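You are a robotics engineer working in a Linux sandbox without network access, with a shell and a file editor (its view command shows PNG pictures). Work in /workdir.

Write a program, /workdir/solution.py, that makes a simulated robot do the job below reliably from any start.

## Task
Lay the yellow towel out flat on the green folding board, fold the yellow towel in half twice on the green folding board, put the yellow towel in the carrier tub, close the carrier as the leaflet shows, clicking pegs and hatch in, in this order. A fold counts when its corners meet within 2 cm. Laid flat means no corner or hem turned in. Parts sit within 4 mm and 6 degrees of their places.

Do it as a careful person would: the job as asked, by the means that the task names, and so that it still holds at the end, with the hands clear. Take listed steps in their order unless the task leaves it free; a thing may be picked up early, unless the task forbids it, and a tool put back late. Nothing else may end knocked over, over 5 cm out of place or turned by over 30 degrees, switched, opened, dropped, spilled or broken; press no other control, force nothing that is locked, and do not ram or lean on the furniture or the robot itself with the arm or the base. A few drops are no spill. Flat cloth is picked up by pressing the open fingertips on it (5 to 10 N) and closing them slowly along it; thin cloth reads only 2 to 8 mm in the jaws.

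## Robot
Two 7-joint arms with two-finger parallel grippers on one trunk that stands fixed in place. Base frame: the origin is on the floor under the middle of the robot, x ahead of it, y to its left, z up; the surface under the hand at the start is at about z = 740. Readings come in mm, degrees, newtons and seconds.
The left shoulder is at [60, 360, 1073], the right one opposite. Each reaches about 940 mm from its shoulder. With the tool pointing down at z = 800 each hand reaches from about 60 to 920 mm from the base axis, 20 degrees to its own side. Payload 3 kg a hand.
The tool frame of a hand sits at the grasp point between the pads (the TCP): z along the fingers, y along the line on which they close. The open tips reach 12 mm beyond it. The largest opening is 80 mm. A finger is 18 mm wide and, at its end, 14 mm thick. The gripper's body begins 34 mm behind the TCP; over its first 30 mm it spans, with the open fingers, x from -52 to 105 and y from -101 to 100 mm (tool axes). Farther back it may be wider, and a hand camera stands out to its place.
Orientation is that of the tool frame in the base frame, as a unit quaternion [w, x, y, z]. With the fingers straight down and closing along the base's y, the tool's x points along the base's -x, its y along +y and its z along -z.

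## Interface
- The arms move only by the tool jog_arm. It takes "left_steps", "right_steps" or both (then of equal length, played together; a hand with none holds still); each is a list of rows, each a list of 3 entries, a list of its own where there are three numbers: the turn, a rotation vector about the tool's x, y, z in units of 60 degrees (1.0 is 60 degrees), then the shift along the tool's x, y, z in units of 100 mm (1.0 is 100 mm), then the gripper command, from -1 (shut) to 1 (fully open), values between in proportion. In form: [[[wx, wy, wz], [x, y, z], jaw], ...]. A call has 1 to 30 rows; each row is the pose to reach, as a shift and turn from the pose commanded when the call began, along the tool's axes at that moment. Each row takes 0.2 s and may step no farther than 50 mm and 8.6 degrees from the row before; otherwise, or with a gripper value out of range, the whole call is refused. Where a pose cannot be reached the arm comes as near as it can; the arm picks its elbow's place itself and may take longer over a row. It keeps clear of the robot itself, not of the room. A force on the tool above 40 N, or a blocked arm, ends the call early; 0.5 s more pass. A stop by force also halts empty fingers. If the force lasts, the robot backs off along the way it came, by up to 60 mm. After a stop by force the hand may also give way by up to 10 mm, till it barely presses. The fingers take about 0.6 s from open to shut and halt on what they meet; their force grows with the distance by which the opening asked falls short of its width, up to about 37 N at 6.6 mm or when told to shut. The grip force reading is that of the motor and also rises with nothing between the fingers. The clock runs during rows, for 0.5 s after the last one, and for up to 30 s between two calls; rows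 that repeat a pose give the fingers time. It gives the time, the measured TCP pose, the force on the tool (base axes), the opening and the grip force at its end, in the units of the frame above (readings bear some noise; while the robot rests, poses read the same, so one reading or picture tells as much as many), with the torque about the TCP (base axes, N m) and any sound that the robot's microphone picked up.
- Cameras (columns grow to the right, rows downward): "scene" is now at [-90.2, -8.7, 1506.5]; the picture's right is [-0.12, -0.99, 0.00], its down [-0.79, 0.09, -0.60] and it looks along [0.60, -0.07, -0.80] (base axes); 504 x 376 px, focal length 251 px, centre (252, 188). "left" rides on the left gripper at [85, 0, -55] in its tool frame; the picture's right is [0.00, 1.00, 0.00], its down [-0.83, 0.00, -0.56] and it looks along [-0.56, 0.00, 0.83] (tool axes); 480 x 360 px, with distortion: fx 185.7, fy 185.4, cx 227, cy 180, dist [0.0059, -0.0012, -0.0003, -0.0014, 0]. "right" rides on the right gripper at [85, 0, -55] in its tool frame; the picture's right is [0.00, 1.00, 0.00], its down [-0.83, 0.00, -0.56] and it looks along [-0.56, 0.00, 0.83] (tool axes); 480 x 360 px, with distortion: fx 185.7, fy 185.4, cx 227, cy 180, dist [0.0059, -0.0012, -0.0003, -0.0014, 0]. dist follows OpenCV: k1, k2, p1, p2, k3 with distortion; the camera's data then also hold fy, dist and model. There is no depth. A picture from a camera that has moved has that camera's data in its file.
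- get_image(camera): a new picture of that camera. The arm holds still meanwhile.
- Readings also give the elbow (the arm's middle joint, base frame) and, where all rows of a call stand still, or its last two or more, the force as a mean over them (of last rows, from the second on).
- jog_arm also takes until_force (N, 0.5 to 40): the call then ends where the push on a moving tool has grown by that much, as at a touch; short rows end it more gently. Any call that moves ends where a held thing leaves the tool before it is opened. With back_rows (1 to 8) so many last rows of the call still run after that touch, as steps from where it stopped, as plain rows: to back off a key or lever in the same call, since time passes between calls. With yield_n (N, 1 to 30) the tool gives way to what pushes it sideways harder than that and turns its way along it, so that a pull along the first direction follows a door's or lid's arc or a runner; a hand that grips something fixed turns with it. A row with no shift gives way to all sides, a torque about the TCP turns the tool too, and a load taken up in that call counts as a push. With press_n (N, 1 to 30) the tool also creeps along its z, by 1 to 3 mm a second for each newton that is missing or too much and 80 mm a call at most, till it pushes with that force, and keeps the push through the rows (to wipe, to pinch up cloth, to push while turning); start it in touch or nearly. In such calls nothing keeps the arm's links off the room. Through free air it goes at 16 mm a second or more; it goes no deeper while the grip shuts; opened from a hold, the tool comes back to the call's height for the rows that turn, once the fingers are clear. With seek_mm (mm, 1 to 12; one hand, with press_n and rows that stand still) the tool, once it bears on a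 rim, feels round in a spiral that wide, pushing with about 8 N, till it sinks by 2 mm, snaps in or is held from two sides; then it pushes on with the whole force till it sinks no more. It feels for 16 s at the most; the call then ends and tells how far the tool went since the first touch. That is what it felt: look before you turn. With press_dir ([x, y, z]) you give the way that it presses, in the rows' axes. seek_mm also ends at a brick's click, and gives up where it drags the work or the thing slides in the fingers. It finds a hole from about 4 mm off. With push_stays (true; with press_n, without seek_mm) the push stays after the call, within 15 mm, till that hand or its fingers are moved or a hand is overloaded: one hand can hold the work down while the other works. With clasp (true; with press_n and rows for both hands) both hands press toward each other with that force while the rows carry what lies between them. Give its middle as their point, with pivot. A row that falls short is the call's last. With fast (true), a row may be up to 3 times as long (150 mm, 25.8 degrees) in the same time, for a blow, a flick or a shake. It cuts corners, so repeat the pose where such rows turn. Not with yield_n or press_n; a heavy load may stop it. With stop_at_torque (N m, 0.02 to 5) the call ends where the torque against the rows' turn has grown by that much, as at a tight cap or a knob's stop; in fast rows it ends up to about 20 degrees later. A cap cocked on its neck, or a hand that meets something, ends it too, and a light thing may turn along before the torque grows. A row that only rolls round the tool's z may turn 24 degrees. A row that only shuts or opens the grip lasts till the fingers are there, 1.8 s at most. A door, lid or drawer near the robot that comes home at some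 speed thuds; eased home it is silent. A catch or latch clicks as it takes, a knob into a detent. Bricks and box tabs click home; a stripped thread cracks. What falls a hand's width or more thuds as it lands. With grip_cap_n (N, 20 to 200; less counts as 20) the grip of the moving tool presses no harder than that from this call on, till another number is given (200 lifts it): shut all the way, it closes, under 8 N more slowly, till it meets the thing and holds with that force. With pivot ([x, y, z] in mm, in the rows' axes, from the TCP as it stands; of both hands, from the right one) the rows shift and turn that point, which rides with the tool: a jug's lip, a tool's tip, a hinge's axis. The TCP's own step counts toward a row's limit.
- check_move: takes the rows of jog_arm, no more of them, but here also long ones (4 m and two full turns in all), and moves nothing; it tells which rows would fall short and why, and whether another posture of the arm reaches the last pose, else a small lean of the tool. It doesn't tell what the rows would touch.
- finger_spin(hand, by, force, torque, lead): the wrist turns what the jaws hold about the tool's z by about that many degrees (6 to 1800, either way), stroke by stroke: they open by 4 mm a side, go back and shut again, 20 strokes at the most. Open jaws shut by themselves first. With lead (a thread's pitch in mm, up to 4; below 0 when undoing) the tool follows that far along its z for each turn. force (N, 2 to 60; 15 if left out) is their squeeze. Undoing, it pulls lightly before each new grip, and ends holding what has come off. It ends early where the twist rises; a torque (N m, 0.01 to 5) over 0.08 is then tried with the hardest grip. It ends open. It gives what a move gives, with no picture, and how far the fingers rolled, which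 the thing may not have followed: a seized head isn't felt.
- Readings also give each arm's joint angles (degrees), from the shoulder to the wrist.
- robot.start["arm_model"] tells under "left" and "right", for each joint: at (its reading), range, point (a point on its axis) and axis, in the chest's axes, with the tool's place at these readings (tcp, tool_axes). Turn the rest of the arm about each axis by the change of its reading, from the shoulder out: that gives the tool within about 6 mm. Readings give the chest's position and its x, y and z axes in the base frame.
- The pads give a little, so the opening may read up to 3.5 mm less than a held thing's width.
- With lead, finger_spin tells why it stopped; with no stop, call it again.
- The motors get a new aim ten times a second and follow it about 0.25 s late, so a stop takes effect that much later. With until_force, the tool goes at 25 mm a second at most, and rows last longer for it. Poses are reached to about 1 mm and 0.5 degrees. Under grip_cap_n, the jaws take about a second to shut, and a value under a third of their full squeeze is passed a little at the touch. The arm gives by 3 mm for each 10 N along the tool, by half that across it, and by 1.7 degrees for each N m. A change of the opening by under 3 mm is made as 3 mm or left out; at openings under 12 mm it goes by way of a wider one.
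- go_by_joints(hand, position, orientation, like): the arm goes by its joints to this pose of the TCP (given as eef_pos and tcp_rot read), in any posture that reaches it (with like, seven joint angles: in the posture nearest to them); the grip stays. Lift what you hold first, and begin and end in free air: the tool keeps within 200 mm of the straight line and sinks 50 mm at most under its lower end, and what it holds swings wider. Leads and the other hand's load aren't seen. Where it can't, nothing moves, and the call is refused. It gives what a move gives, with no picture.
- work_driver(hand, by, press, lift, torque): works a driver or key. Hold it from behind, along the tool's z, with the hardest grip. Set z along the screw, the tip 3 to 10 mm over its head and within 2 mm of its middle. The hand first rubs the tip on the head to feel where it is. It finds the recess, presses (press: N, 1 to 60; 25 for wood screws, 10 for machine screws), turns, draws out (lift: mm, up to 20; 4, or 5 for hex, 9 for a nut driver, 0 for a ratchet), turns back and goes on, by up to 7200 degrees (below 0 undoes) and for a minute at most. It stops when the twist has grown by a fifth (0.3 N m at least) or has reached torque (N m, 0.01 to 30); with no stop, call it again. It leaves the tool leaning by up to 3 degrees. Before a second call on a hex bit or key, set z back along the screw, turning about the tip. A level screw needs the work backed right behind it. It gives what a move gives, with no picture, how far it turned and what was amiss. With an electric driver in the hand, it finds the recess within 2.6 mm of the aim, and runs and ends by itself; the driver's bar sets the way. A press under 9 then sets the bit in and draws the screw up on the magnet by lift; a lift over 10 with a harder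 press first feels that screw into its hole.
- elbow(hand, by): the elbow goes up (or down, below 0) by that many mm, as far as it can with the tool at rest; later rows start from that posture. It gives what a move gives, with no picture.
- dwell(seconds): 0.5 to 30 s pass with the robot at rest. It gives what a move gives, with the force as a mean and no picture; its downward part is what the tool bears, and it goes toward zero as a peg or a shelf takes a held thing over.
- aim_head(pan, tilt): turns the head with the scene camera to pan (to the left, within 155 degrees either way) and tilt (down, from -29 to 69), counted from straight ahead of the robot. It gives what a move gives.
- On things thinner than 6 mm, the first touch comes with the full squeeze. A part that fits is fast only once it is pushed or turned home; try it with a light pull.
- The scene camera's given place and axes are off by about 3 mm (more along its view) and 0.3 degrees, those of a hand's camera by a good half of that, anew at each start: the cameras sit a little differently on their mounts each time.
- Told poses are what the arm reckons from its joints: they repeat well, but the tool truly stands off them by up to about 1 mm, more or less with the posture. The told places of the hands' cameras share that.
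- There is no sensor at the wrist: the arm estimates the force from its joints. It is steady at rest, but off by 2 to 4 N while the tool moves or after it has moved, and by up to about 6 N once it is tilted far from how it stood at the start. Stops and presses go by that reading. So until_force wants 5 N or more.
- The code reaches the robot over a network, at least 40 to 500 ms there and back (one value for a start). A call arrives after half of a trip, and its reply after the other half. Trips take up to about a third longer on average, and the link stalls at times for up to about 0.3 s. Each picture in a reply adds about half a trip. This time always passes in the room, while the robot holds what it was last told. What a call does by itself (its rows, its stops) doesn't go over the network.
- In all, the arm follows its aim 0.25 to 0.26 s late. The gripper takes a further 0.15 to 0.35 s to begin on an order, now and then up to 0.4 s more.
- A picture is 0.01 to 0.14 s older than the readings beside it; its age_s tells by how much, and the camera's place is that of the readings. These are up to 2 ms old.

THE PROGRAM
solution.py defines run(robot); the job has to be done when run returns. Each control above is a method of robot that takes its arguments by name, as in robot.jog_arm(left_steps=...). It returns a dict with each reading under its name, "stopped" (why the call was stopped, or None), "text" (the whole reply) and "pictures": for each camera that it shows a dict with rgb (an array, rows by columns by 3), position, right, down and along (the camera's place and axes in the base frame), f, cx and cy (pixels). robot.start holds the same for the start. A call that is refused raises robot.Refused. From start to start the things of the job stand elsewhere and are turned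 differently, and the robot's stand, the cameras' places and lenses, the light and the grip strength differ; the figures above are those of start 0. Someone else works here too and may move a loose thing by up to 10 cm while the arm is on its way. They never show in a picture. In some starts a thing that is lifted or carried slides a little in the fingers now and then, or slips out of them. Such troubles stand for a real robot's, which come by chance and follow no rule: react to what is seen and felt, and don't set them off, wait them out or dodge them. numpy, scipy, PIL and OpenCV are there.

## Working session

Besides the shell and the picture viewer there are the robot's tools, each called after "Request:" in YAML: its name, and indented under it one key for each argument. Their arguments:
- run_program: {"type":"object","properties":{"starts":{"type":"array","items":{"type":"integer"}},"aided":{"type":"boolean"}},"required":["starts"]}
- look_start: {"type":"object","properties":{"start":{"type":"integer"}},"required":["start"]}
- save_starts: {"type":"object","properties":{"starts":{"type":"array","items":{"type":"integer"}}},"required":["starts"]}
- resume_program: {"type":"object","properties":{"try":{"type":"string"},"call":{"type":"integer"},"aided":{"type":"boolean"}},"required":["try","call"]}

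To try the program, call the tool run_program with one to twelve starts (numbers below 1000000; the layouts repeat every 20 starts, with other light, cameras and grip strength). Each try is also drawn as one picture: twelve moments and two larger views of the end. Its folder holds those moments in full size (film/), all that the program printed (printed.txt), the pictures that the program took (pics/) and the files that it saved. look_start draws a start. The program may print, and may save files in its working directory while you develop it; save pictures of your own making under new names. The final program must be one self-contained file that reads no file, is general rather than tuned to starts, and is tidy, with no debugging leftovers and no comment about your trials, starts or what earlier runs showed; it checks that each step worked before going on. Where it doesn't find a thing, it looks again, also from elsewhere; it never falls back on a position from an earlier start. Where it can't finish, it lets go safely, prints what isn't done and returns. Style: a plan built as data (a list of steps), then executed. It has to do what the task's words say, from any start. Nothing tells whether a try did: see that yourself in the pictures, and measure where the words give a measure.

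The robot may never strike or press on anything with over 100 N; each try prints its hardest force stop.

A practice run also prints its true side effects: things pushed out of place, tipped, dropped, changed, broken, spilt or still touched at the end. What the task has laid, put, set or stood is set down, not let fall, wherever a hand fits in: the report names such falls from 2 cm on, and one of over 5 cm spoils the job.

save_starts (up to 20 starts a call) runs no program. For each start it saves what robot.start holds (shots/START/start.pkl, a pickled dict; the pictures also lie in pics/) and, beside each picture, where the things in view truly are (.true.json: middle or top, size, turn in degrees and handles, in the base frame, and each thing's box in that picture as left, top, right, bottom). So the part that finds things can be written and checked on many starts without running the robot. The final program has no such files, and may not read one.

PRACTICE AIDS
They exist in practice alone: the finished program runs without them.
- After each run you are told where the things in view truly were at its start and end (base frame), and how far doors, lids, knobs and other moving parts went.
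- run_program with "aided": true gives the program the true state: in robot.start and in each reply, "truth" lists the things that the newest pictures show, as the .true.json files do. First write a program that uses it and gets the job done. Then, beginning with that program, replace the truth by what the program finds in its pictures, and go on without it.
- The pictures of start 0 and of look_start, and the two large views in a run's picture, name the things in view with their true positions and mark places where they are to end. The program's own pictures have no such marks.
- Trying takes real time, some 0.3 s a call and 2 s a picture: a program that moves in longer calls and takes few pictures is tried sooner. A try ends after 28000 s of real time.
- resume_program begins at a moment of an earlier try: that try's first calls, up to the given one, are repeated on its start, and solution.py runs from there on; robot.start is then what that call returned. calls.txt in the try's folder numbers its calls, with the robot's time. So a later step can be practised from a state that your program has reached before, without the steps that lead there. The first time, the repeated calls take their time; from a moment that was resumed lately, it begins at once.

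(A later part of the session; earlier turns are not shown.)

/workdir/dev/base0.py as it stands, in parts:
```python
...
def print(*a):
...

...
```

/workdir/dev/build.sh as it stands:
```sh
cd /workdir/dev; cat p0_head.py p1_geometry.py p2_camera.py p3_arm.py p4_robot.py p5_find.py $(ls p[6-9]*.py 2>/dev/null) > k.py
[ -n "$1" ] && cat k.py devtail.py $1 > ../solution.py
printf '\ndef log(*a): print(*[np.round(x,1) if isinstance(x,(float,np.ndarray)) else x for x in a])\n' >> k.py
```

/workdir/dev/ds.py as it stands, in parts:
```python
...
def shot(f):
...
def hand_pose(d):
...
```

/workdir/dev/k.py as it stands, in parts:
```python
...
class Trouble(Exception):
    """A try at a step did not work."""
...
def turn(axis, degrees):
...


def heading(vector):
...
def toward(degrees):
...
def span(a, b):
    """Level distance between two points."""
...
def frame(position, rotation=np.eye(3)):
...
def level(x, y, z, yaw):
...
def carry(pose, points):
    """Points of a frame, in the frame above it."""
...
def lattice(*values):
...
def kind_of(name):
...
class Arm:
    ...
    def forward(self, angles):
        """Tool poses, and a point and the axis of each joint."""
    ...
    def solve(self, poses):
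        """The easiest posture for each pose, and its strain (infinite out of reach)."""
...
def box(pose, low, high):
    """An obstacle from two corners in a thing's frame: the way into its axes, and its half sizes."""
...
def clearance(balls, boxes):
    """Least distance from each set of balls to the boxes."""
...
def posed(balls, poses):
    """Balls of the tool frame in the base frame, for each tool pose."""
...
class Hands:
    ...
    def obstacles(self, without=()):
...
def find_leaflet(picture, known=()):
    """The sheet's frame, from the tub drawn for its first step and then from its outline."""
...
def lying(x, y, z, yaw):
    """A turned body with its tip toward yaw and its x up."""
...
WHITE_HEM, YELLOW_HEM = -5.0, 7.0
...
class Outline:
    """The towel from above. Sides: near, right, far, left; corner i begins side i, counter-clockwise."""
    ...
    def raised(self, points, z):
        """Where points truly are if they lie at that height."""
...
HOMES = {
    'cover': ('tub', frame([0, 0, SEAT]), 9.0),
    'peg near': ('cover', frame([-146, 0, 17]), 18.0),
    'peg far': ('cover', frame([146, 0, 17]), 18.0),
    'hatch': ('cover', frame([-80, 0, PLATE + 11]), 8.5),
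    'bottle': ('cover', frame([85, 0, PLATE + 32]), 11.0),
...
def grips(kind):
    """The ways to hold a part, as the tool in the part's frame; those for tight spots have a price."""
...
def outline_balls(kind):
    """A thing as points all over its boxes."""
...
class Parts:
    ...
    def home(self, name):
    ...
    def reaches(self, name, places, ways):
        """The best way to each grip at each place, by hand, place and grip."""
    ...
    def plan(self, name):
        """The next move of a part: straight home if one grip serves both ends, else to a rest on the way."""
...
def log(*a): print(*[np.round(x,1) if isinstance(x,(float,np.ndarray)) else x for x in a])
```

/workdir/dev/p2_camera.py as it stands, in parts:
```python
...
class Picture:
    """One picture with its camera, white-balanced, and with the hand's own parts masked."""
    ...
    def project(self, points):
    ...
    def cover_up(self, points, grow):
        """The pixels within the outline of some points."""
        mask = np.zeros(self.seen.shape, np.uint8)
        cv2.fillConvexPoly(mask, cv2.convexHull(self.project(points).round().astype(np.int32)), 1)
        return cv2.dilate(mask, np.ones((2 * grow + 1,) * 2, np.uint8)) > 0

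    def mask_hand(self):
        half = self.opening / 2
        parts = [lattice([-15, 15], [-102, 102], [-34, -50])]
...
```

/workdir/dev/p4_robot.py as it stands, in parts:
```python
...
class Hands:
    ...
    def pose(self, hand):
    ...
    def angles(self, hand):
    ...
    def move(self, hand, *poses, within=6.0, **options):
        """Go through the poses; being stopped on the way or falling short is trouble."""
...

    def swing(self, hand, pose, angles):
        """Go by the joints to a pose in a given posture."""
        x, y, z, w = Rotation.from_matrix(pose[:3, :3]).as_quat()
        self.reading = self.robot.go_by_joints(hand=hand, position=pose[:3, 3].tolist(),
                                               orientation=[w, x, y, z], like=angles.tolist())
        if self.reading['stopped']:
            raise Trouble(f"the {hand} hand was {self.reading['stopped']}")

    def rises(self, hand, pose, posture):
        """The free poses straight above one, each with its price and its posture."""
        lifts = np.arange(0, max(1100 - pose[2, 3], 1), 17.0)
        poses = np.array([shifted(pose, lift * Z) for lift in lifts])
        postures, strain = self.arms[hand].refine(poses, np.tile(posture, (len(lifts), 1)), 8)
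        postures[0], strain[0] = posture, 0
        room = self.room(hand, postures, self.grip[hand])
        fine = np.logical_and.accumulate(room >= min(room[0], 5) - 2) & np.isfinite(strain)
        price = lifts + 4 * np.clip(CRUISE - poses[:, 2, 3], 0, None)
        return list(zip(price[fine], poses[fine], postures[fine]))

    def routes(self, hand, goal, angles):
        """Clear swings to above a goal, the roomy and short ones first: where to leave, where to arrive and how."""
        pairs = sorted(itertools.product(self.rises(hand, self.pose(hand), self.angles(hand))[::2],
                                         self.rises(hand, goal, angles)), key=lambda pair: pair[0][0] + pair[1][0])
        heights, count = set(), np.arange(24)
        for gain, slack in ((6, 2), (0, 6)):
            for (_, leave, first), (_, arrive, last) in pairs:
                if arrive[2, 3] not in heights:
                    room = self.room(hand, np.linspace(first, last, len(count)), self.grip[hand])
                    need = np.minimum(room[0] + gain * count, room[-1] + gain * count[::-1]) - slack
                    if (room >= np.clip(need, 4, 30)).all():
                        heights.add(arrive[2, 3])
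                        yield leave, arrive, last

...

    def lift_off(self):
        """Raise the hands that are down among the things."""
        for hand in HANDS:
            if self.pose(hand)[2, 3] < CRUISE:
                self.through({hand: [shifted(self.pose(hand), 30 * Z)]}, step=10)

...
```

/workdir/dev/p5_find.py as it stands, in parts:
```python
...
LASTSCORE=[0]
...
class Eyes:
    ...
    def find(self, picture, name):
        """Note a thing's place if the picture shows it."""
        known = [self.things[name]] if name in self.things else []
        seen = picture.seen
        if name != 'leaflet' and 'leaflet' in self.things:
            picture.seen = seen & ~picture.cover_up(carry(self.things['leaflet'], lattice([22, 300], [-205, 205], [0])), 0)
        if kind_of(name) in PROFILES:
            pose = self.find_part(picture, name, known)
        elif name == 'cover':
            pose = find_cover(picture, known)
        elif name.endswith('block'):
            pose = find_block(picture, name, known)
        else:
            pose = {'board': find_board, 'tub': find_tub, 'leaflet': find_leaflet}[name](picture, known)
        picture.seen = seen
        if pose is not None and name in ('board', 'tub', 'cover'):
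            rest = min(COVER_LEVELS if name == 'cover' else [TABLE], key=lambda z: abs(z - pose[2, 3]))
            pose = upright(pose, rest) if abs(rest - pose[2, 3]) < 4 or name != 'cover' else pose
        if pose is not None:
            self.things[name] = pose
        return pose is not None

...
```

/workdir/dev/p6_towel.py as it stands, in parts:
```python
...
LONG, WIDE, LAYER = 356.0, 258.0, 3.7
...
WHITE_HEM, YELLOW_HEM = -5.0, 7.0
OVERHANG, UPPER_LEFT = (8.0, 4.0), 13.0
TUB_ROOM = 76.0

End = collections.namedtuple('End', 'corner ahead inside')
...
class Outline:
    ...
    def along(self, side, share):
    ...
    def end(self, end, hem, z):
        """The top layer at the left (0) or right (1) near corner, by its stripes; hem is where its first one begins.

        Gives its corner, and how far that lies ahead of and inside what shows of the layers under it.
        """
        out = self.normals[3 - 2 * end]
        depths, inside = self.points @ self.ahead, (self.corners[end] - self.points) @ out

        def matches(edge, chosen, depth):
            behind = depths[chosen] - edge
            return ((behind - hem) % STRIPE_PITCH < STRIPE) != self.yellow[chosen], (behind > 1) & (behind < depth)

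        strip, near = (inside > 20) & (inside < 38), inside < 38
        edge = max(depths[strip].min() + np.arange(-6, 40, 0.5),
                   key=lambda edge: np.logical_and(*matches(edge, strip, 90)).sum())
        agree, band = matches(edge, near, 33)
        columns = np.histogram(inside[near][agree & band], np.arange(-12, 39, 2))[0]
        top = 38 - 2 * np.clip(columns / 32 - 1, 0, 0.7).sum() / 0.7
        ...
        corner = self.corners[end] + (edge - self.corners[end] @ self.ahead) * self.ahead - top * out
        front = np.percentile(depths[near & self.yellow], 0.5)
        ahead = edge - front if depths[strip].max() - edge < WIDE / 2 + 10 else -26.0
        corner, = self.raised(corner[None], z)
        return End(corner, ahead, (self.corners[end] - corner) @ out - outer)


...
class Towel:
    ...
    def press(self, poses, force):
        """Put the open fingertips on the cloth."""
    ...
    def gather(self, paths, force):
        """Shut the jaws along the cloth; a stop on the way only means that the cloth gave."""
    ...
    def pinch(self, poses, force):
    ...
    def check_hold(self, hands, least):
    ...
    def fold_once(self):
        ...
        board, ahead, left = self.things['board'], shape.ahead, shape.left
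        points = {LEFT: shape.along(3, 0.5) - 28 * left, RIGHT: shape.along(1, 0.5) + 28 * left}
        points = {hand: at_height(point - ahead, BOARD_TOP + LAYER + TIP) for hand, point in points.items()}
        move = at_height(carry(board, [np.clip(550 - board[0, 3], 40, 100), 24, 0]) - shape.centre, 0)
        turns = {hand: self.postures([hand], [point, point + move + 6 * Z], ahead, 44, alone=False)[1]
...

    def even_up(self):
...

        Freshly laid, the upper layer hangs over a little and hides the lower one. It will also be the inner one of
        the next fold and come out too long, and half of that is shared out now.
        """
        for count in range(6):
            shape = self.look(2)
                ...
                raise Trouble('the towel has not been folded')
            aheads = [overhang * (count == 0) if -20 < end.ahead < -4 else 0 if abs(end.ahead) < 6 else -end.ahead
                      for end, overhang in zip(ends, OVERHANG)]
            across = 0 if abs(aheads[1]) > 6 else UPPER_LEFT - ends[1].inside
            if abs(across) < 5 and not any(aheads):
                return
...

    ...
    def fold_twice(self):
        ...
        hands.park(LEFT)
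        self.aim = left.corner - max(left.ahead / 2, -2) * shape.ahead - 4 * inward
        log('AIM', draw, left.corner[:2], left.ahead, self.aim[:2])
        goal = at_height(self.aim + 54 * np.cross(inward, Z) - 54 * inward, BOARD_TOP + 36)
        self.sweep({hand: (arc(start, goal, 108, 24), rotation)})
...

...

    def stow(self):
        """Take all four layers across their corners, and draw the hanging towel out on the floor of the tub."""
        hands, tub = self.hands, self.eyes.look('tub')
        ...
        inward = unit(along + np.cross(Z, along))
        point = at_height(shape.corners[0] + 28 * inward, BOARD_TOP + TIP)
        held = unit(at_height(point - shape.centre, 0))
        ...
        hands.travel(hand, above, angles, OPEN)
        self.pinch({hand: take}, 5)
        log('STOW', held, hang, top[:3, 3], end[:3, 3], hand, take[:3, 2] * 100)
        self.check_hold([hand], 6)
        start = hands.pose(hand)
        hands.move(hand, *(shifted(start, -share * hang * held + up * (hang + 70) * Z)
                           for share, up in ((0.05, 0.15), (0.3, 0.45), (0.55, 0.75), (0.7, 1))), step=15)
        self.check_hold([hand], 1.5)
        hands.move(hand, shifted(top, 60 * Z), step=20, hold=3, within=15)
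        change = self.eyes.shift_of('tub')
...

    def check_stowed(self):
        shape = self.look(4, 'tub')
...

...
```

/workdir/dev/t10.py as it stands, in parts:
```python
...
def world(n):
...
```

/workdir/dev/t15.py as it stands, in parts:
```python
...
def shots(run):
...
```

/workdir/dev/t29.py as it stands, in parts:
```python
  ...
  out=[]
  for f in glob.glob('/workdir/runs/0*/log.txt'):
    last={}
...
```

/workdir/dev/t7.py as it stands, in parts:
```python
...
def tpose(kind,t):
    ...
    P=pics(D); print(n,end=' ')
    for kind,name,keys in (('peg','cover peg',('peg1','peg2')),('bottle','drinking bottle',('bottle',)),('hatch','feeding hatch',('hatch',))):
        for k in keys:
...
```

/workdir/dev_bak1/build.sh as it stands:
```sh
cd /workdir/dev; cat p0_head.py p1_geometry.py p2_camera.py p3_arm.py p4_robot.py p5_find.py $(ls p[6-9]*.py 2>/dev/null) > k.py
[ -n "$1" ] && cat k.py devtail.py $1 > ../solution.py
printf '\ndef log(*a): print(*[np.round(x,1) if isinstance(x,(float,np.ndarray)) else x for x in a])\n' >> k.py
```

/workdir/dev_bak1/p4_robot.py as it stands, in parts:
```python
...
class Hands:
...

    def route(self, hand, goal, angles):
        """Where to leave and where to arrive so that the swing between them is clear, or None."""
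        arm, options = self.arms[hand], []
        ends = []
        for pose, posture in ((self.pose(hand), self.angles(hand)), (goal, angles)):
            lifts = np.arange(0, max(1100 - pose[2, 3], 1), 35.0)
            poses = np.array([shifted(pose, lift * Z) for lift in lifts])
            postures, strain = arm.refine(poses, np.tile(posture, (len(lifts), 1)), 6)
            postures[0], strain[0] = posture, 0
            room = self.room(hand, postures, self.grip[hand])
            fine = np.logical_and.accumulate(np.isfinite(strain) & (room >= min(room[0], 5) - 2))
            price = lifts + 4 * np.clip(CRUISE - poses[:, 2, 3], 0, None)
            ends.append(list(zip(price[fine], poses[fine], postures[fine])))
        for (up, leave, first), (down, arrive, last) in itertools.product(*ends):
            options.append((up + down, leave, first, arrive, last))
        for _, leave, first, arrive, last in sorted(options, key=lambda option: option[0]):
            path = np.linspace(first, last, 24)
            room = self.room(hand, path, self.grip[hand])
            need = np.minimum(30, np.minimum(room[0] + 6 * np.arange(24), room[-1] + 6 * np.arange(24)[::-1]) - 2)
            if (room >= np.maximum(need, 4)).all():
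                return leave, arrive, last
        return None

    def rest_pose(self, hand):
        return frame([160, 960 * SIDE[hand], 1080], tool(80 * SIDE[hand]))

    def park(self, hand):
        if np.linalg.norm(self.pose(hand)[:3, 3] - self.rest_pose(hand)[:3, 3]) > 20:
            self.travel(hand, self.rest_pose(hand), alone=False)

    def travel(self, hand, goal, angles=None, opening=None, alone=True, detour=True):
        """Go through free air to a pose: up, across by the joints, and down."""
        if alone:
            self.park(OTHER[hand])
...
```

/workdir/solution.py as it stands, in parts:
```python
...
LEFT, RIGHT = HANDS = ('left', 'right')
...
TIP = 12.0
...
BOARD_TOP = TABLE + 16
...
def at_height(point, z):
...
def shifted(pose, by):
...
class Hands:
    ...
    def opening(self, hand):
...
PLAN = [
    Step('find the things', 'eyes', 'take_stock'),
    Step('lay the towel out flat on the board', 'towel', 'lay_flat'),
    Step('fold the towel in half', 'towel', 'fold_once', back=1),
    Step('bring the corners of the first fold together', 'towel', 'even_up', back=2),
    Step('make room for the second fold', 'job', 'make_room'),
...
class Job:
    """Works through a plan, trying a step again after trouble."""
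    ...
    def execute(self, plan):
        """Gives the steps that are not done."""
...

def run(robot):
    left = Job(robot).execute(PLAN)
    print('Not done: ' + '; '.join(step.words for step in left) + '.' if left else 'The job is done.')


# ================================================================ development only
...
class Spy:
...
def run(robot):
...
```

```bash
cd /workdir/dev; python3 - <<'E'
import re
s=open('p4_robot.py').read()
a=s.index("    def swing(self"); b=s.index("    def rises(self")
s=s[:a]+'''    def swing(self, hand, pose, angles, halvings=3):
        """Go by the joints to a pose in a given posture; in two halves where the way bends much or is refused."""
        postures = np.linspace(self.angles(hand), angles, 9)
        path = self.arms[hand].forward(postures)[0]
        bow = path[:, :3, 3] - np.linspace(path[0], path[-1], 9)[:, :3, 3]
        if not halvings or np.linalg.norm(bow, axis=1).max() < 190 and path[:, 2, 3].min() > path[::8, 2, 3].min() - 40:
            x, y, z, w = Rotation.from_matrix(pose[:3, :3]).as_quat()
            try:
                self.reading = self.robot.go_by_joints(hand=hand, position=pose[:3, 3].tolist(),
                                                       orientation=[w, x, y, z], like=angles.tolist())
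                if self.reading['stopped']:
                    raise Trouble(f"the {hand} hand was {self.reading['stopped']}")
                return
            except self.robot.Refused:
                if not halvings:
                    raise
        self.swing(hand, path[4], postures[4], halvings - 1)
        self.swing(hand, pose, angles, halvings - 1)

'''+s[b:]
a=s.index("    def routes(self"); b=s.index("    def lift_off(self")
s=s[:a]+'''    def route(self, hand, goal, angles):
        """A clear swing to above a goal, roomy and short if may be: where to leave, where to arrive and how."""
        pairs = sorted(itertools.product(self.rises(hand, self.pose(hand), self.angles(hand))[::2],
                                         self.rises(hand, goal, angles)), key=lambda pair: pair[0][0] + pair[1][0])
        count = np.arange(24)
        for (gain, slack), ((_, leave, first), (_, arrive, last)) in itertools.product(((6, 2), (0, 6)), pairs):
            room = self.room(hand, np.linspace(first, last, len(count)), self.grip[hand])
            need = np.minimum(room[0] + gain * count, room[-1] + gain * count[::-1]) - slack
            if (room >= np.clip(need, 4, 30)).all():
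                return leave, arrive, last
        return None

    def cross(self, hand, goal, angles=None):
        """Go up, across by the joints, and down to a pose; tells whether there was a way."""
        strain = 0
        if angles is None:
            (angles,), (strain,) = self.arms[hand].solve([goal])
        route = np.isfinite(strain) and self.route(hand, goal, angles)
        if not route:
            return False
        leave, arrive, last = route
        if leave[2, 3] > self.pose(hand)[2, 3] + 3:
            self.move(hand, leave, within=40)
        try:
            self.swing(hand, arrive, last)
        except self.robot.Refused:
            log('   refused', arrive[:3, 3], last.round())
            return False
        if arrive[2, 3] > goal[2, 3] + 1:
            self.move(hand, goal, step=30)
        return True

'''+s[b:]
open('p4_robot.py','w').write(s)

s=open('p2_camera.py').read()
s=s.replace('''        mask = np.zeros(self.seen.shape, np.uint8)
        cv2.fillConvexPoly(mask, cv2.convexHull(self.project(points).round().astype(np.int32)), 1)
''','''        mask = np.zeros(self.seen.shape, np.uint8)
        local = (points - self.position) @ self.axes.T
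        points = points[np.abs(local[:, :2]).max(1) < 3 * local[:, 2]]
        if len(points):
            cv2.fillConvexPoly(mask, cv2.convexHull(self.project(points).round().astype(np.int32)), 1)
''')
open('p2_camera.py','w').write(s)
s=open('p5_find.py').read()
s=s.replace('''            picture.seen = seen & ~picture.cover_up(carry(self.things['leaflet'], lattice([22, 300], [-205, 205], [0])), 0)
''','''            sheet = lattice(np.linspace(22, 300, 20), np.linspace(-205, 205, 30), [0])
            picture.seen = seen & ~picture.cover_up(carry(self.things['leaflet'], sheet), 0)
''')
open('p5_find.py','w').write(s)
E
sh build.sh; cat t7.py | head -30; cat > t34.py <<'E'
import sys; from k import *; import k, ds; from t10 import world; from t7 import tpose
k.log=lambda *a:print(*[np.round(x,1) if isinstance(x,(float,np.ndarray)) else x for x in a])
H,E,P=world(6); s=ds.shot('/workdir/runs/034_start46/shot239.pkl')
p=Picture(s['pic'],None,*ds.hand_pose(s)); p.mask_hand()
pegs=[tpose('peg',t) for t in s['truth'] if t['name']=='cover peg' and t['centre'][2]<760]; print(pegs[0][:3,3])
H.things['peg far']=pegs[0]; H.things['peg near']=P.home('peg near')
print(E.find(p,'peg far'),H.things['peg far'][:3,3],LASTSCORE)
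H,E,P=world(2); H.things['cover']=P.home('cover'); s=ds.shot('/workdir/runs/034_start42/shot198.pkl')
pegs=[tpose('peg',t) for t in s['truth'] if t['name']=='cover peg']
H.things['peg near'],H.things['peg far']=pegs; print(H.things['leaflet'].round(1))
ways=grips('peg'); b=P.reaches('peg near',[pegs[0]],ways)
for key,v in b.items():
    if np.isfinite(v.cost): print(key,v.cost,ways[key[2]].width,v.pose[:3,2].round(2))
E
python3 t34.py
```

```text
from t4 import *
ims=[]
def tpose(kind,t):
    c=np.array(t['centre'])
    if kind=='hatch': return frame([c[0],c[1],781.5])
    if t['tilt']<10: return frame([c[0],c[1],836-32])
    yaw=t['yaw']+(90 if kind=='bottle' else 0)
    return lying(*(c-toward(yaw)*(14 if kind=='bottle' else 9)),yaw)
if __name__=='__main__':
  for n,D in dataset():
    P=pics(D); print(n,end=' ')
    for kind,name,keys in (('peg','cover peg',('peg1','peg2')),('bottle','drinking bottle',('bottle',)),('hatch','feeding hatch',('hatch',))):
        for k in keys:
            p=P[k]; t=min(truth(D,name),key=lambda t:np.linalg.norm(p.project(t['centre'])-[227,180])); T=tpose(kind,t)
            m=part_masks(p,kind)[1]; pose,s=fit_part(p,m,kind,shifted(T,[3,-3,0]),range(0,360,30))
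            e=carry(np.linalg.inv(T),pose[:3,3]); print(kind[0],'(%4.1f %4.1f %3.0f|%.2f)'%(e[2] if abs(T[2,2])<.5 else e[0],e[1],angle_between(T,pose),s),end=' ')
            if kind=='bottle':
                u=p.project(t['centre']).astype(int); w=np.s_[u[1]-60:u[1]+60,u[0]-60:u[0]+60]; ims+=[(p.rgb*p.white-4).clip(0,255).astype(np.uint8)[w],(m[w]*255).astype(np.uint8)]
                p=P['scene']; u=p.project(t['centre']).astype(int); w=np.s_[u[1]-20:u[1]+20,u[0]-20:u[0]+20]; ims+=[cv2.resize(i,None,fx=3,fy=3,interpolation=0) for i in ((p.rgb*p.white-4).clip(0,255).astype(np.uint8)[w],(part_masks(p,kind)[1][w]*255).astype(np.uint8))]
    print()
  save('a',ims,12)
[ 735.2 -104.1  750. ]
True [ 736.6 -104.3  750. ] [np.float64(0.8108103275299072)]Traceback (most recent call last):
  File "/workdir/dev/t34.py", line 10, in <module>
    H.things['peg near'],H.things['peg far']=pegs; print(H.things['leaflet'].round(1))
                                                         ~~~~~~~~^^^^^^^^^^^
KeyError: 'leaflet'
```

```bash
cd /workdir/dev; cat > t35.py <<'E'
"""offline worlds with a leaflet for all layouts"""
import glob, pickle, json; from k import *; import k, ds; from t10 import world as w0; from t7 import tpose
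def world(n):
    H,E,P=w0(n)
    if 'leaflet' not in H.things:
        for r in sorted(glob.glob('/workdir/runs/0[13]*_start*')):
            if int(r.split('start')[1])%20==n:
                for f in sorted(glob.glob(r+'/shot*.pkl'))[:1]:
                    s=ds.shot(f)
                    if s['cam']=='scene':
                        pose=find_leaflet(Picture(s['pic']))
                        if pose is not None: H.things['leaflet']=pose; return H,E,P
    return H,E,P
if __name__=='__main__':
    for n in range(20):
        H,E,P=world(n); t=H.things['tub'][:2,3]; print(n,t,*[(k_[:3]+k_[4:7],(v[:2,3]-t).round().astype(int).tolist()) for k_,v in H.things.items() if k_!='tub'])
E
python3 t35.py | tr -d "'(),"; cat > t34.py <<'E'
import sys; from k import *; import k, ds; from t35 import world; from t7 import tpose
k.log=lambda *a:print(*[np.round(x,1) if isinstance(x,(float,np.ndarray)) else x for x in a])
H,E,P=world(2); H.things['cover']=P.home('cover'); s=ds.shot('/workdir/runs/034_start42/shot198.pkl')
pegs=[tpose('peg',t) for t in s['truth'] if t['name']=='cover peg']
H.things['peg near'],H.things['peg far']=pegs; print(H.things['leaflet'].round(1),pegs[0].round(1))
ways=grips('peg'); b=P.reaches('peg near',[pegs[0]],ways)
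for key,v in b.items():
    if np.isfinite(v.cost): print(key,v.cost,ways[key[2]].width,v.pose[:3,2].round(2))
E
python3 t34.py
```

```text
0 [448. 328.] covr [17 -749] boad [-26 -355] pegblo [187 -115] botle- [202 -581] lealet [275 -293] hath [209 -613] botle [205 -310] pegnea [198 -8] pegfar [202 -225]
1 [548. 278.] covr [-60 -719] boad [-15 -328] pegblo [187 -115] botle- [193 -524] lealet [279 -391] hath [197 -557] botle [267 -686] pegnea [299 -140] pegfar [182 -420]
2 [598. 428.] covr [0 -665] boad [-10 -330] pegblo [187 -115] botle- [192 -545] hath [193 -578] botle [184 -265] pegnea [239 -63] pegfar [218 -184] lealet [274 -341]
3 [498. 228.] covr [-24 -736] boad [-28 -325] pegblo [187 -115] botle- [185 -521] lealet [259 -335] hath [181 -553] botle [189 -483] pegnea [187 41] pegfar [265 -28]
4 [548. 278.] covr [-43 -728] boad [-23 -331] pegblo [187 -115] botle- [200 -565] lealet [274 -352] hath [203 -598] botle [230 -429] pegnea [216 -233] pegfar [200 -286]
5 [598. 428.] covr [16 -723] boad [-10 -330] pegblo [187 -115] botle- [191 -551] lealet [268 -400] hath [192 -584] botle [176 -332] pegnea [216 4] pegfar [197 -427]
6 [548. 228.] covr [5 -765] boad [-10 -330] pegblo [187 -115] botle- [202 -551] lealet [283 -307] hath [203 -584] botle [205 -202] pegnea [219 -41] pegfar [187 -332]
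7 [548. 428.] covr [68 -774] boad [-22 -330] pegblo [187 -115] botle- [209 -495] lealet [289 -314] hath [216 -527] botle [227 -364] pegnea [239 -224] pegfar [231 -16]
8 [448. 428.] covr [-11 -671] boad [-10 -330] pegblo [187 -115] botle- [187 -553] lealet [264 -391] hath [187 -586] botle [187 -515] pegnea [263 -56] pegfar [210 -239]
9 [448. 278.] covr [-3 -741] boad [-14 -325] pegblo [187 -115] botle- [188 -539] lealet [281 -358] hath [190 -572] botle [196 -395] pegnea [198 -301] pegfar [211 -220]
10 [498. 278.] covr [4 -727] boad [-17 -331] pegblo [187 -115] botle- [203 -560] lealet [278 -413] hath [202 -593] botle [205 -430] pegnea [204 -306] pegfar [261 -136]
11 [498. 328.] covr [0 -665] boad [-10 -330] pegblo [187 -115] botle- [187 -545] lealet [259 -304] hath [187 -578] botle [286 -614] pegnea [210 -220] pegfar [190 -290]
12 [598. 378.] covr [-4 -689] boad [-29 -331] pegblo [187 -115] botle- [209 -514] lealet [287 -315] hath [209 -547] botle [164 -306] pegnea [234 -306] pegfar [248 -33]
13 [448. 328.] covr [-13 -714] boad [-15 -321] pegblo [187 -115] botle- [196 -537] lealet [275 -372] hath [198 -570] botle [178 -692] pegnea [215 -258] pegfar [186 -382]
14 [548. 428.] covr [-11 -695] boad [-10 -330] pegblo [187 -115] botle- [211 -583] lealet [283 -352] hath [208 -616] botle [191 -287] pegnea [226 -373] pegfar [189 -447]
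15 [448. 228.] covr [-18 -694] boad [-10 -330] pegblo [187 -115] botle- [187 -545] lealet [261 -438] hath [187 -578] botle [183 -315] pegnea [190 10] pegfar [180 -237]
16 [498. 228.] covr [-5 -681] boad [-16 -335] pegblo [187 -115] botle- [187 -545] lealet [261 -258] hath [187 -578] botle [235 -406] pegnea [206 -307] pegfar [188 -199]
17 [448. 328.] covr [-18 -662] boad [-29 -327] pegblo [187 -115] botle- [187 -545] lealet [280 -297] hath [187 -578] botle [291 -595] pegnea [163 -385] pegfar [175 -318]
18 [498. 378.] covr [0 -665] boad [-20 -332] pegblo [187 -115] botle- [241 -558] lealet [286 -246] hath [223 -585] botle [188 -338] pegnea [180 -205] pegfar [241 -86]
19 [548. 278.] covr [-12 -672] boad [-19 -339] pegblo [187 -115] botle- [187 -545] lealet [268 -322] hath [187 -578] botle [233 -681] pegnea [204 -215] pegfar [166 -375]
[[  0.5  -0.   -0.9 872.3]
 [  0.    1.   -0.   87.5]
 [  0.9   0.    0.5 740. ]
 [  0.    0.    0.    1. ]] [[  0.   -1.   -0.2 894.1]
 [  0.    0.2  -1.  292.2]
 [  1.    0.    0.  750. ]
 [  0.    0.    0.    1. ]]
```

```bash
cd /workdir; for f in runs/0[123]*/log.txt; do awk -v f=$f '/^PLAN peg/{p=$0} /^CORR peg/{c=p; n=0; on=1; next} on&&/^#/{n++; if(n==4){print f, $9, $11, substr(c, index(c,"take z")); on=0}}' $f; done | sed 's/runs\///; s/\/log.txt//' | cut -c1-120 | awk '{print $1,$2,$6,$(NF-1),$NF}' | paste - - -
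```

```text
018_start0 34.2 [0.,-0.,-10.] 53 [6.,0.,-9.]	018_start0 18.9 [0.,9.4,-3.4] 40.0 [4.1,0.,7.9]	018_start1 18.9 [2.5,-0.8,-9.7] 40.0 [-5.4,0.,0.]
018_start1 18.9 [-0.1,9.4,-3.4] 40.0 [4.1,0.,7.9]	018_start1 18.6 [0.,0.,-10.] 40.0 [3.5,0.,0.]	018_start1 18.9 [0.,9.4,-3.4] 40.0 [4.1,0.,7.9]
018_start3 18.8 [-2.6,-0.3,-9.7] 40.0 [-5.4,0.,0.]	018_start3 18.8 [-0.1,9.4,-3.4] 40.0 [4.1,0.,7.9]	018_start3 34.2 [0.,1.6,-9.9] 53 [6.,0.,-9.]
018_start3 18.8 [-0.,-9.4,-3.4] 40.0 [4.1,0.,7.9]	024_start11 34.3 [3,3,-9] 35 53	024_start11 18.9 [0,10,-2] 20.0 40.0
024_start11 34.3 [0,0,-10] 35 53	024_start11 18.9 [0,-9,-3] 20.0 40.0	024_start2 22.0 [0,0,-10] 23 32
024_start2 18.8 [0,-9,-3] 20.0 40.0	024_start8 18.6 [0,0,-10] 20.0 40.0	024_start8 18.9 [0,-10,-2] 20.0 40.0
034_start40 18.6 [-4,-3,-9] 20.0 40.0	034_start40 18.6 [0,-10,-2] 20.0 40.0	034_start40 18.6 [0,-10,-2] 20.0 40.0
034_start40 18.6 [0,-10,-2] 20.0 40.0	034_start40 18.6 [0,-10,-2] 20.0 40.0	034_start41 18.7 [1,-2,-10] 20.0 40.0
034_start41 18.7 [0,9,-3] 20.0 40.0	034_start41 18.7 [2,-1,-10] 20.0 40.0	034_start41 18.7 [0,-9,-3] 20.0 40.0
034_start42 0.0 [0,0,-10] 35 53	034_start43 34.2 [0,0,-10] 35 53	034_start43 18.9 [0,9,-3] 20.0 40.0
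034_start43 18.9 [-3,0,-10] 20.0 40.0	034_start43 18.6 [0,9,-3] 20.0 40.0	034_start45 18.9 [0,0,-10] 20.0 40.0
034_start45 34.3 [1,3,-10] 35 53	034_start46 22.1 [0,0,-10] 23 41	034_start46 18.6 [0,9,-3] 20.0 40.0
034_start47 34.0 [3,-3,-9] 35 53	034_start47 18.8 [0,-9,-3] 20.0 40.0	034_start47 18.5 [0,-9,-3] 20.0 40.0
034_start47 18.8 [0,-9,-3] 20.0 40.0	034_start47 18.5 [0,-9,-3] 20.0 40.0	034_start48 18.6 [0,0,-10] 20.0 40.0
034_start48 18.9 [0,-10,-2] 20.0 40.0	034_start48 18.7 [0,-10,-2] 20.0 40.0	034_start48 18.9 [0,-10,-2] 20.0 40.0
034_start48 18.9 [0,-10,-2] 20.0 40.0	034_start49 18.6 [0,0,-10] 20.0 40.0	034_start49 18.8 [0,-10,-2] 20.0 40.0
034_start49 18.8 [0,-10,-2] 20.0 40.0	034_start49 18.8 [0,-10,-2] 20.0 40.0	034_start49 18.8 [0,-10,-2] 20.0 40.0
034_start50 18.6 [0,0,-10] 20.0 40.0	034_start50 18.8 [0,9,-3] 20.0 40.0	034_start50 18.7 [2,1,-10] 20.0 40.0
034_start50 18.8 [0,-9,-3] 20.0 40.0	034_start51 34.2 [3,3,-9] 35 53	034_start51 18.7 [0,10,-2] 20.0 40.0
034_start51 34.2 [0,0,-10] 35 53	034_start51 18.7 [0,-9,-3] 20.0 40.0	034_start64 18.6 [0,0,-10] 20.0 40.0
034_start64 18.9 [0,9,-3] 20.0 40.0	034_start64 18.6 [0,0,-10] 20.0 40.0	034_start64 18.9 [0,-9,-3] 20.0 40.0
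```

```bash
cd /workdir/dev; cat > t36.py <<'E'
"""Monte Carlo: displaced parts, is there a plan?"""
import sys,time; from k import *; import k; from t35 import world
k.log=lambda *a:None
rng=np.random.default_rng(int(sys.argv[1])); out=collections.Counter(); t0=time.time()
while time.time()-t0<float(sys.argv[2]):
    n=rng.integers(20); H,E,P=world(n); name=rng.choice(sys.argv[3].split(','))
    for other in HOMES:
        if other==name: break
        H.things[other]=P.home(other)
    old=H.things[name]
    if name=='bottle' and old[2,2]>.7: old=lying(old[0,3],old[1,3],757,rng.uniform(0,360))
    if name=='hatch': old=frame([old[0,3],old[1,3],759.5])
    for _ in range(50):
        new=frame(old[:3,3]+toward(rng.uniform(0,360))*rng.uniform(50,100),turn(Z,rng.uniform(-20,20))@old[:3,:3])
        balls=posed(outline_balls(kind_of(name)),[new]); L=H.things['leaflet'][:3,3]
        obs=H.obstacles([name])[1:]+[box(frame(L),(0,-210,0),(200,210,200))]
        if clearance(balls,obs)[0]>6: break
    else: continue
    H.things[name]=new
    try: m=P.plan(name); out[name,'ok']+=1
    except Trouble:
        out[name,'FAIL']+=1; print(n,name,new[:2,3].round(),'rel tub',(new-H.things['tub'])[:2,3].round(),'rel leaflet',(new[:3,3]-L)[:2].round(),'yaw',round(heading(-new[:,2])),flush=True)
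print(out)
E
(python3 t36.py 1 280 'peg near,peg far' > /tmp/a.txt &  python3 t36.py 2 280 'bottle,hatch,cover' > /tmp/b.txt; wait); cat /tmp/a.txt /tmp/b.txt
```

```text
9 peg far [610.  92.] rel tub [ 162. -186.] rel leaflet [-119.  172.] yaw -16
12 peg far [936. 385.] rel tub [338.   7.] rel leaflet [ 51. 322.] yaw 77
18 peg far [688. 343.] rel tub [190. -35.] rel leaflet [-96. 211.] yaw -51
18 peg near [664. 109.] rel tub [ 166. -269.] rel leaflet [-120.  -24.] yaw -170
3 peg near [659. 208.] rel tub [161. -20.] rel leaflet [-98. 314.] yaw 10
7 peg far [702. 435.] rel tub [154.   7.] rel leaflet [-135.  320.] yaw 122
7 peg far [707. 419.] rel tub [159.  -9.] rel leaflet [-131.  304.] yaw 124
Counter({(np.str_('peg far'), 'ok'): 44, (np.str_('peg near'), 'ok'): 32, (np.str_('peg far'), 'FAIL'): 5, (np.str_('peg near'), 'FAIL'): 2})
Counter({(np.str_('bottle'), 'ok'): 36, (np.str_('hatch'), 'ok'): 31, (np.str_('cover'), 'ok'): 29})
```

```bash
cd /workdir/dev; cat t15.py | head -40; cat t16.py
```

```text
import ds, k, numpy as np, glob, sys
from k import *
np.set_printoptions(precision=0,suppress=True,linewidth=200)
def shots(run):
    white={};mount={h:[] for h in HANDS}; out=[]
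    for f in sorted(glob.glob(glob.glob('/workdir/runs/'+run)[0]+'/shot*.pkl')):
        d=ds.shot(f); c=d['cam']; p=Picture(d['pic'],white.get(c),*(ds.hand_pose(d) if c in HANDS else ())); white[c]=p.white
        if c in HANDS:
            m=p.place_by_pads() if p.opening>79 else None
            if m is not None: mount[c].append(m)
            p.mask_hand()
            if mount[c]: p.position+=p.hand[:3,:3]@(np.median(mount[c],0)-CAMERA_AT)
        out.append((int(f[-7:-4]),p,d))
    return out
def tr(d,name,key='centre'):
    return ([x for x in d['truth'] or [] if x['name']==name and key in x] or [None])[0]
if __name__=='__main__':
  for run in ('014_start0','014_start1','014_start2'):
    S=shots(run); b=[tr(d,'green folding board') for _,_,d in S]; b=[x for x in b if x][0]; B=level(*b['centre'][:2],740,b['yaw']+90)
    for n,p,d in S[3:24]:
        t=tr(d,'yellow towel','own_corners')
        if not t: continue
        C=np.array(t['own_corners'])[[2,3,0,1]]; two=span(C[0],C[3])<60
        if span(C[0],C[1])<80: continue
        o=Outline(p,B,(150,205),756+3.7*(1+two))
        if o.hidden>0.025: continue
        f=o.flap()
        if two: print(run,n,'lower',(o.lower_corners()-C[[3,2]])[:,:2].ravel(),'upper',(o.upper_corners()-C[[0,1]])[:,:2].ravel())
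        else: print(run[4:],n,(o.corners-C)[:,:2].ravel(),(o.blunt*10).round(),f and (f[0]-C[0])[:2],len(o.points)//100,(o.ridge-o.centre)[:2])
import sys; sys.path.insert(0,'/workdir/dev')
import vt, numpy as np, cv2, k
from t15 import shots, tr
def view(p,d,z,w,h,res,c=None):
    t=tr(d,'yellow towel','own_corners'); C=np.array(t['own_corners'],float)
    c=t['centre'] if c is None else c
    u=np.arange(-w,w,res); v=np.arange(-h,h,res)
    g=np.dstack([c[0]-v[:,None]+0*u,c[1]-u+0*v[:,None],np.full((len(v),len(u)),z)])
    px=p.project(g).astype(np.float32); im=cv2.remap(p.rgb.clip(0,255).astype(np.uint8),px[...,0],px[...,1],cv2.INTER_CUBIC)
    for q,col in zip(p.on_level(p.project(C),z),((255,0,0),(0,0,255),(0,255,255),(255,0,255))):
        cv2.circle(im,(int((c[1]-q[1]+w)/res),int((c[0]-q[0]+h)/res)),3,col,-1)
    return im
if __name__=='__main__':
    ims=[]
    for a in sys.argv[2:]:
        r,ns=a.split(':'); S=shots(r)
        for n in ns.split(','):
            _,p,d=S[int(n[1:])] if n[0]=='i' else [s for s in S if s[0]==int(n)][0]
            t=tr(d,'yellow towel','own_corners'); C=np.array(t['own_corners']); big=k.span(C[0],C[1])>80
            ims.append(view(p,d,C[:,2].mean(),200 if big else 125,150 if k.span(C[1],C[2])>80 else 90 if big else 125,0.5 if big else 0.6))
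    vt.save('a',ims,int(sys.argv[1]))
```

```bash
cd /workdir/dev; cat > t37.py <<'E'
"""2-layer looks: measured top width against the true offset"""
import sys,glob; from k import *; from t15 import shots,tr
rows=[]
for r in sorted(glob.glob('/workdir/runs/'+sys.argv[1]+'*')):
    S=shots(r.split('/')[-1]); 
    for n,p,d in S[3:16]:
        t=tr(d,'yellow towel','own_corners'); b=tr(d,'green folding board')
        if not t or not b or p.hand is None: continue
        C=np.array(t['own_corners'],float)
        if not(span(C[1],C[2])<60 and span(C[0],C[1])>300) or not 960<p.position[2]<1030 or span(p.position,t['centre'])>90: continue
        B=level(*b['centre'][:2],740,b['yaw']+90); o=Outline(p,B,(150,205),756+7.4)
        for e,(T,Bo) in enumerate(((C[2],C[1]),(C[3],C[0]))):
            end=o.end(e,WHITE_HEM,756+(18,9.5)[e]); out=o.normals[3-2*e]; inside=(o.corners[e]-o.points)@out
            strip=(inside>20)&(inside<38); far=o.raised(o.points[strip][[(o.points[strip]@o.ahead).argmax()]],756+11)[0]
            w=(far-end.corner)@o.ahead; rows.append((e,w,(T-Bo)@o.ahead,end.ahead,(end.corner-T)@o.ahead,(end.corner-T)@o.left,end.inside,(T-Bo)@o.left,T[2]-756))
rows=np.array(rows); np.set_printoptions(precision=1,suppress=True)
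for e in (0,1):
    R=rows[rows[:,0]==e]; R=R[np.argsort(R[:,2])]; print(R[:,1:]); c=(R[:,2]+2*R[:,1]); print('T-B + 2w',c.mean(),c.std(),'corner err',R[:,4:6].mean(0),R[:,4:6].std(0))
E
python3 t37.py 034
```

```text
[[127.3 -10.1 -13.8  -4.7   0.2   9.2   1.7  21. ]
 [129.3  -9.9 -13.8  -1.1  -6.4   9.2   6.2   8. ]
 [127.8  -9.1 -13.3   0.3  -1.8   9.1   2.7  17. ]
 [128.8  -9.  -13.5  -3.8   2.7   8.8  -1.2  21. ]
 [127.1  -8.  -12.6   0.4  -5.    9.1   6.   10. ]
 [127.1  -7.9 -13.5  -3.    1.3   8.6  -3.2  20. ]
 [126.7  -7.4 -13.4  -2.  -10.1  10.5   5.5  10. ]
 [127.   -6.  -13.5  -5.   -0.6   9.8   3.9  21. ]
 [128.4  -6.  -13.5  -4.9   5.9   9.1  -0.8  25. ]
 [126.9  -4.9 -13.6  -0.4  -5.7   9.5   9.    9. ]
 [127.2  -4.1 -13.1  -0.5  -5.5   8.8   2.8  11. ]
 [126.6  -4.1 -13.   -0.3  -0.6   9.6   3.8  17. ]
 [126.8  -3.4 -13.   -3.4  -0.2  10.    9.9  20. ]
 [125.8  -3.1 -12.4  -0.1  -6.1   9.   10.   10. ]
 [128.2  -3.  -12.4  -3.3  -0.1   9.6   2.   20. ]
 [126.1  -3.  -12.7  -2.6   5.3   8.9   1.   23. ]
 [126.3  -2.8 -13.5  -0.5  -8.4   9.6   9.8  10. ]
 [127.7  -2.2 -12.6  -3.3   1.1   9.2   4.9  20. ]
 [125.1  -2.1 -12.2  -5.   -1.5   9.5   4.   21. ]
 [123.5  -1.9 -13.2  -2.7   0.4   8.4  -2.1  20. ]
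 [123.6  -1.9 -13.   -2.6   1.5   8.5  -2.1  20. ]
 [125.2  -1.3 -12.7  -1.9   1.3   9.5   4.9  19. ]
 [125.7  -0.8 -12.6  -2.2  -0.2   9.7  11.   19. ]
 [127.    0.8 -13.5  -4.8  -1.1   9.6   9.   21. ]
 [125.3   1.4 -12.5   0.8  -5.4   9.    9.1  11. ]
 [121.2   1.9 -12.6  -3.9  -0.7   9.4   9.   20. ]
 [126.9   2.9 -12.3  -2.9  -1.    9.7   5.1  19. ]]
T-B + 2w 249.0384022188575 3.0401490180573068 corner err [-2.3 -1.5] [1.8 3.8]
[[126.1  -7.8 -12.   -0.2   2.   10.6  11.1   9. ]
 [124.8  -5.2 -13.4  -1.7   1.    4.5   6.8   9. ]
 [126.1  -4.9 -11.7  -1.4   2.7  12.   12.    9. ]
 [125.8  -3.3 -13.1  -0.6   3.4   9.6   8.9  10. ]
 [125.8  -3.1 -14.6  -5.    5.    6.2   5.9   9. ]
 [125.9  -3.1 -13.7  -2.6   2.1   8.2   8.   10. ]
 [125.1  -2.5 -10.5  -1.8   2.7  10.9  11.9   9. ]
 [127.1  -2.1 -14.   -5.1   1.2   8.2   9.   10. ]
 [125.1  -1.9 -14.9  -3.5   4.3   9.    9.   10. ]
 [125.9  -1.8 -14.1  -7.    4.   10.2   9.    9. ]
 [123.   -1.6 -12.3  -3.2   3.5   8.5   8.9   9. ]
 [125.1  -1.3 -10.3  -1.8   2.5  10.7  11.   10. ]
 [126.9  -1.3 -12.9  -1.5   2.8   5.4   4.9   9. ]
 [126.2  -1.1 -14.3  -5.1   5.    7.6   7.    9. ]
 [125.6  -0.8  -7.5  -1.    2.9  10.5  11.   10. ]
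 [123.1  -0.4 -10.1  -5.3   4.3  10.1  11.    9. ]
 [125.9  -0.4 -12.5  -2.7   2.5  10.6  10.   10. ]
 [125.7  -0.3  -6.6  -2.8  -0.2  10.8  13.   10. ]
 [125.    0.2 -13.9  -6.3   3.4  11.9  11.   10. ]
 [122.4   0.2  -8.7  -4.3   3.9  10.3  10.    9. ]
 [123.8   0.9 -10.6  -4.3   5.   11.1  11.   10. ]
 [124.3   1.9  -8.6  -4.    2.8  10.1  10.    9. ]
 [121.6   5.    0.   -2.7   2.3  10.6  13.4   9. ]
 [121.8   5.3  -1.1  -2.2   3.5   7.2  10.4   9. ]
 [122.1   5.8 -11.7  -2.8   5.5   4.9   3.3   9. ]
 [119.3   9.8   7.2  -2.8   4.1   4.9   3.5   9. ]
 [113.8  23.   17.5  -5.    5.4   4.8   1.5   9. ]]
T-B + 2w 248.7485110904078 2.3127484965081377 corner err [-3.2  3.2] [1.7 1.4]
```

```bash
cd /workdir/dev; python3 - <<'E'
s=open('p6_towel.py').read()
s=s.replace('''OVERHANG, UPPER_LEFT = (8.0, 4.0), 13.0
''','''CREASE = 9.0
UPPER_AHEAD, UPPER_LEFT = 5.0, 13.0
''')
s=s.replace('''        Gives its corner, and how far that lies ahead of and inside what shows of the layers under it.
''','''        Gives its corner, how far that lies ahead of the other half's, and how far inside what shows under it.
''')
s=s.replace('''        front = np.percentile(depths[near & self.yellow], 0.5)
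        ahead = edge - front if depths[strip].max() - edge < WIDE / 2 + 10 else -26.0
        corner, = self.raised(corner[None], z)
        return End(corner, ahead, (self.corners[end] - corner) @ out - outer)
''','''        corner, crease = self.raised(corner, z), self.raised(self.points[strip][depths[strip].argmax()], BOARD_TOP + 11)
        return End(corner, WIDE - CREASE - 2 * (crease - corner) @ self.ahead, (self.corners[end] - corner) @ out - outer)
''')
s=s.replace('''        points = {LEFT: shape.along(3, 0.5) - 28 * left, RIGHT: shape.along(1, 0.5) + 28 * left}
        points = {hand: at_height(point - ahead, BOARD_TOP + LAYER + TIP) for hand, point in points.items()}
''','''        points = {LEFT: shape.along(3, 0.5) - 28 * left - 7 * ahead, RIGHT: shape.along(1, 0.5) + 28 * left - 5 * ahead}
        points = {hand: at_height(point, BOARD_TOP + LAYER + TIP) for hand, point in points.items()}
''')
s=s.replace('''        Freshly laid, the upper layer hangs over a little and hides the lower one. It will also be the inner one of
        the next fold and come out too long, and half of that is shared out now.
        """
        for count in range(6):''','''        It is left a little short, so that the lowest corner stays easy to grasp. It will also be the inner layer of
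        the next fold and come out too long there, and half of that is shared out now.
        """
        for _ in range(6):''')
s=s.replace('''            aheads = [overhang * (count == 0) if -20 < end.ahead < -4 else 0 if abs(end.ahead) < 6 else -end.ahead
                      for end, overhang in zip(ends, OVERHANG)]
            across = 0 if abs(aheads[1]) > 6 else UPPER_LEFT - ends[1].inside
''','''            aheads = [(UPPER_AHEAD - end.ahead) * (abs(UPPER_AHEAD - end.ahead) > 8) for end in ends]
            across = 0 if aheads[1] else UPPER_LEFT - ends[1].inside
''')
s=s.replace('''        self.aim = left.corner - max(left.ahead / 2, -2) * shape.ahead - 4 * inward
''','''        self.aim = left.corner + (UPPER_AHEAD - left.ahead) / 2 * shape.ahead - 8 * inward
''')
s=s.replace('''self.aim + 54 * np.cross(inward, Z) - 54 * inward,''','''self.aim + 54 * np.cross(inward, Z) - 50 * inward,''')
open('p6_towel.py','w').write(s)

a=s.index("    def stow(self)"); b=s.index("    def check_stowed")
body=s[a:b]
body=body.replace("def stow(self):","def stow(self):\n        import os; V = VARIANTS[int(os.getcwd().split('start')[-1].split('/')[0]) % len(VARIANTS)] if 'start' in os.getcwd() else VARIANTS[np.random.randint(len(VARIANTS))]; log('VARIANT', V, os.getcwd())")
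body=body.replace("28 * inward","V[0] * inward")
body=body.replace("        self.pinch({hand: take}, 5)\n","""        self.press({hand: take}, V[1]); snap(self, hand, 'pressed')
        self.gather({hand: [(hands.pose(hand), o) for o in [*np.arange(76.5, 0, -3.5), 0, 0, 0, 0]]}, V[1]); snap(self, hand, 'shut')
""")
body=body.replace("        hands.move(hand, *(shifted(start","        hands.move(hand, shifted(start, -0.05 * hang * held + 0.15 * (hang + 70) * Z), step=15); snap(self, hand, 'low')\n        hands.move(hand, *(shifted(start")
body=body.replace("((0.05, 0.15), (0.3","((0.3").replace("        self.check_hold([hand], 1.5)\n","        self.check_hold([hand], 1.5); snap(self, hand, 'high')\n")
open('d8.py','w').write('''VARIANTS = [(28, 6), (24, 6), (32, 6)]
def snap(self, hand, tag):
    self.eyes.robot.get_image(camera=hand); H = self.hands; P = H.pose(hand)
    t = [x for x in self.eyes.robot.truth or [] if x['name'] == 'yellow towel' and 'own_corners' in x]
    if t: log('SNAP', tag, 'z', P[2, 3], 'op', H.opening(hand), *[c.round().astype(int) for c in (np.array(t[0]['own_corners'])[[1, 2, 3, 0]] - P[:3, 3]) @ P[:3, :3] * [1, 1, -1]])
class Towel(Towel):
'''+body+'''def run(robot):
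    robot = Spy(robot); job = Job(robot)
    left = job.execute(PLAN[:9])
    log('END', robot.n, robot.last['time'], [s.words for s in left])
''')
E
sh build.sh d8.py; python3 -c "import ast;ast.parse(open('../solution.py').read())"; cat d8.py | sed -n 1,12p | cut -c1-150
```

```text
VARIANTS = [(28, 6), (24, 6), (32, 6)]
def snap(self, hand, tag):
    self.eyes.robot.get_image(camera=hand); H = self.hands; P = H.pose(hand)
    t = [x for x in self.eyes.robot.truth or [] if x['name'] == 'yellow towel' and 'own_corners' in x]
    if t: log('SNAP', tag, 'z', P[2, 3], 'op', H.opening(hand), *[c.round().astype(int) for c in (np.array(t[0]['own_corners'])[[1, 2, 3, 0]] - P[:3, 
class Towel(Towel):
    def stow(self):
        import os; V = VARIANTS[int(os.getcwd().split('start')[-1].split('/')[0]) % len(VARIANTS)] if 'start' in os.getcwd() else VARIANTS[np.random.r
        """Take all four layers across their corners, and draw the hanging towel out on the floor of the tub."""
        hands, tub = self.hands, self.eyes.look('tub')
        shape = self.look(4)
        along = unit(shape.corners[1] - shape.corners[0])
```

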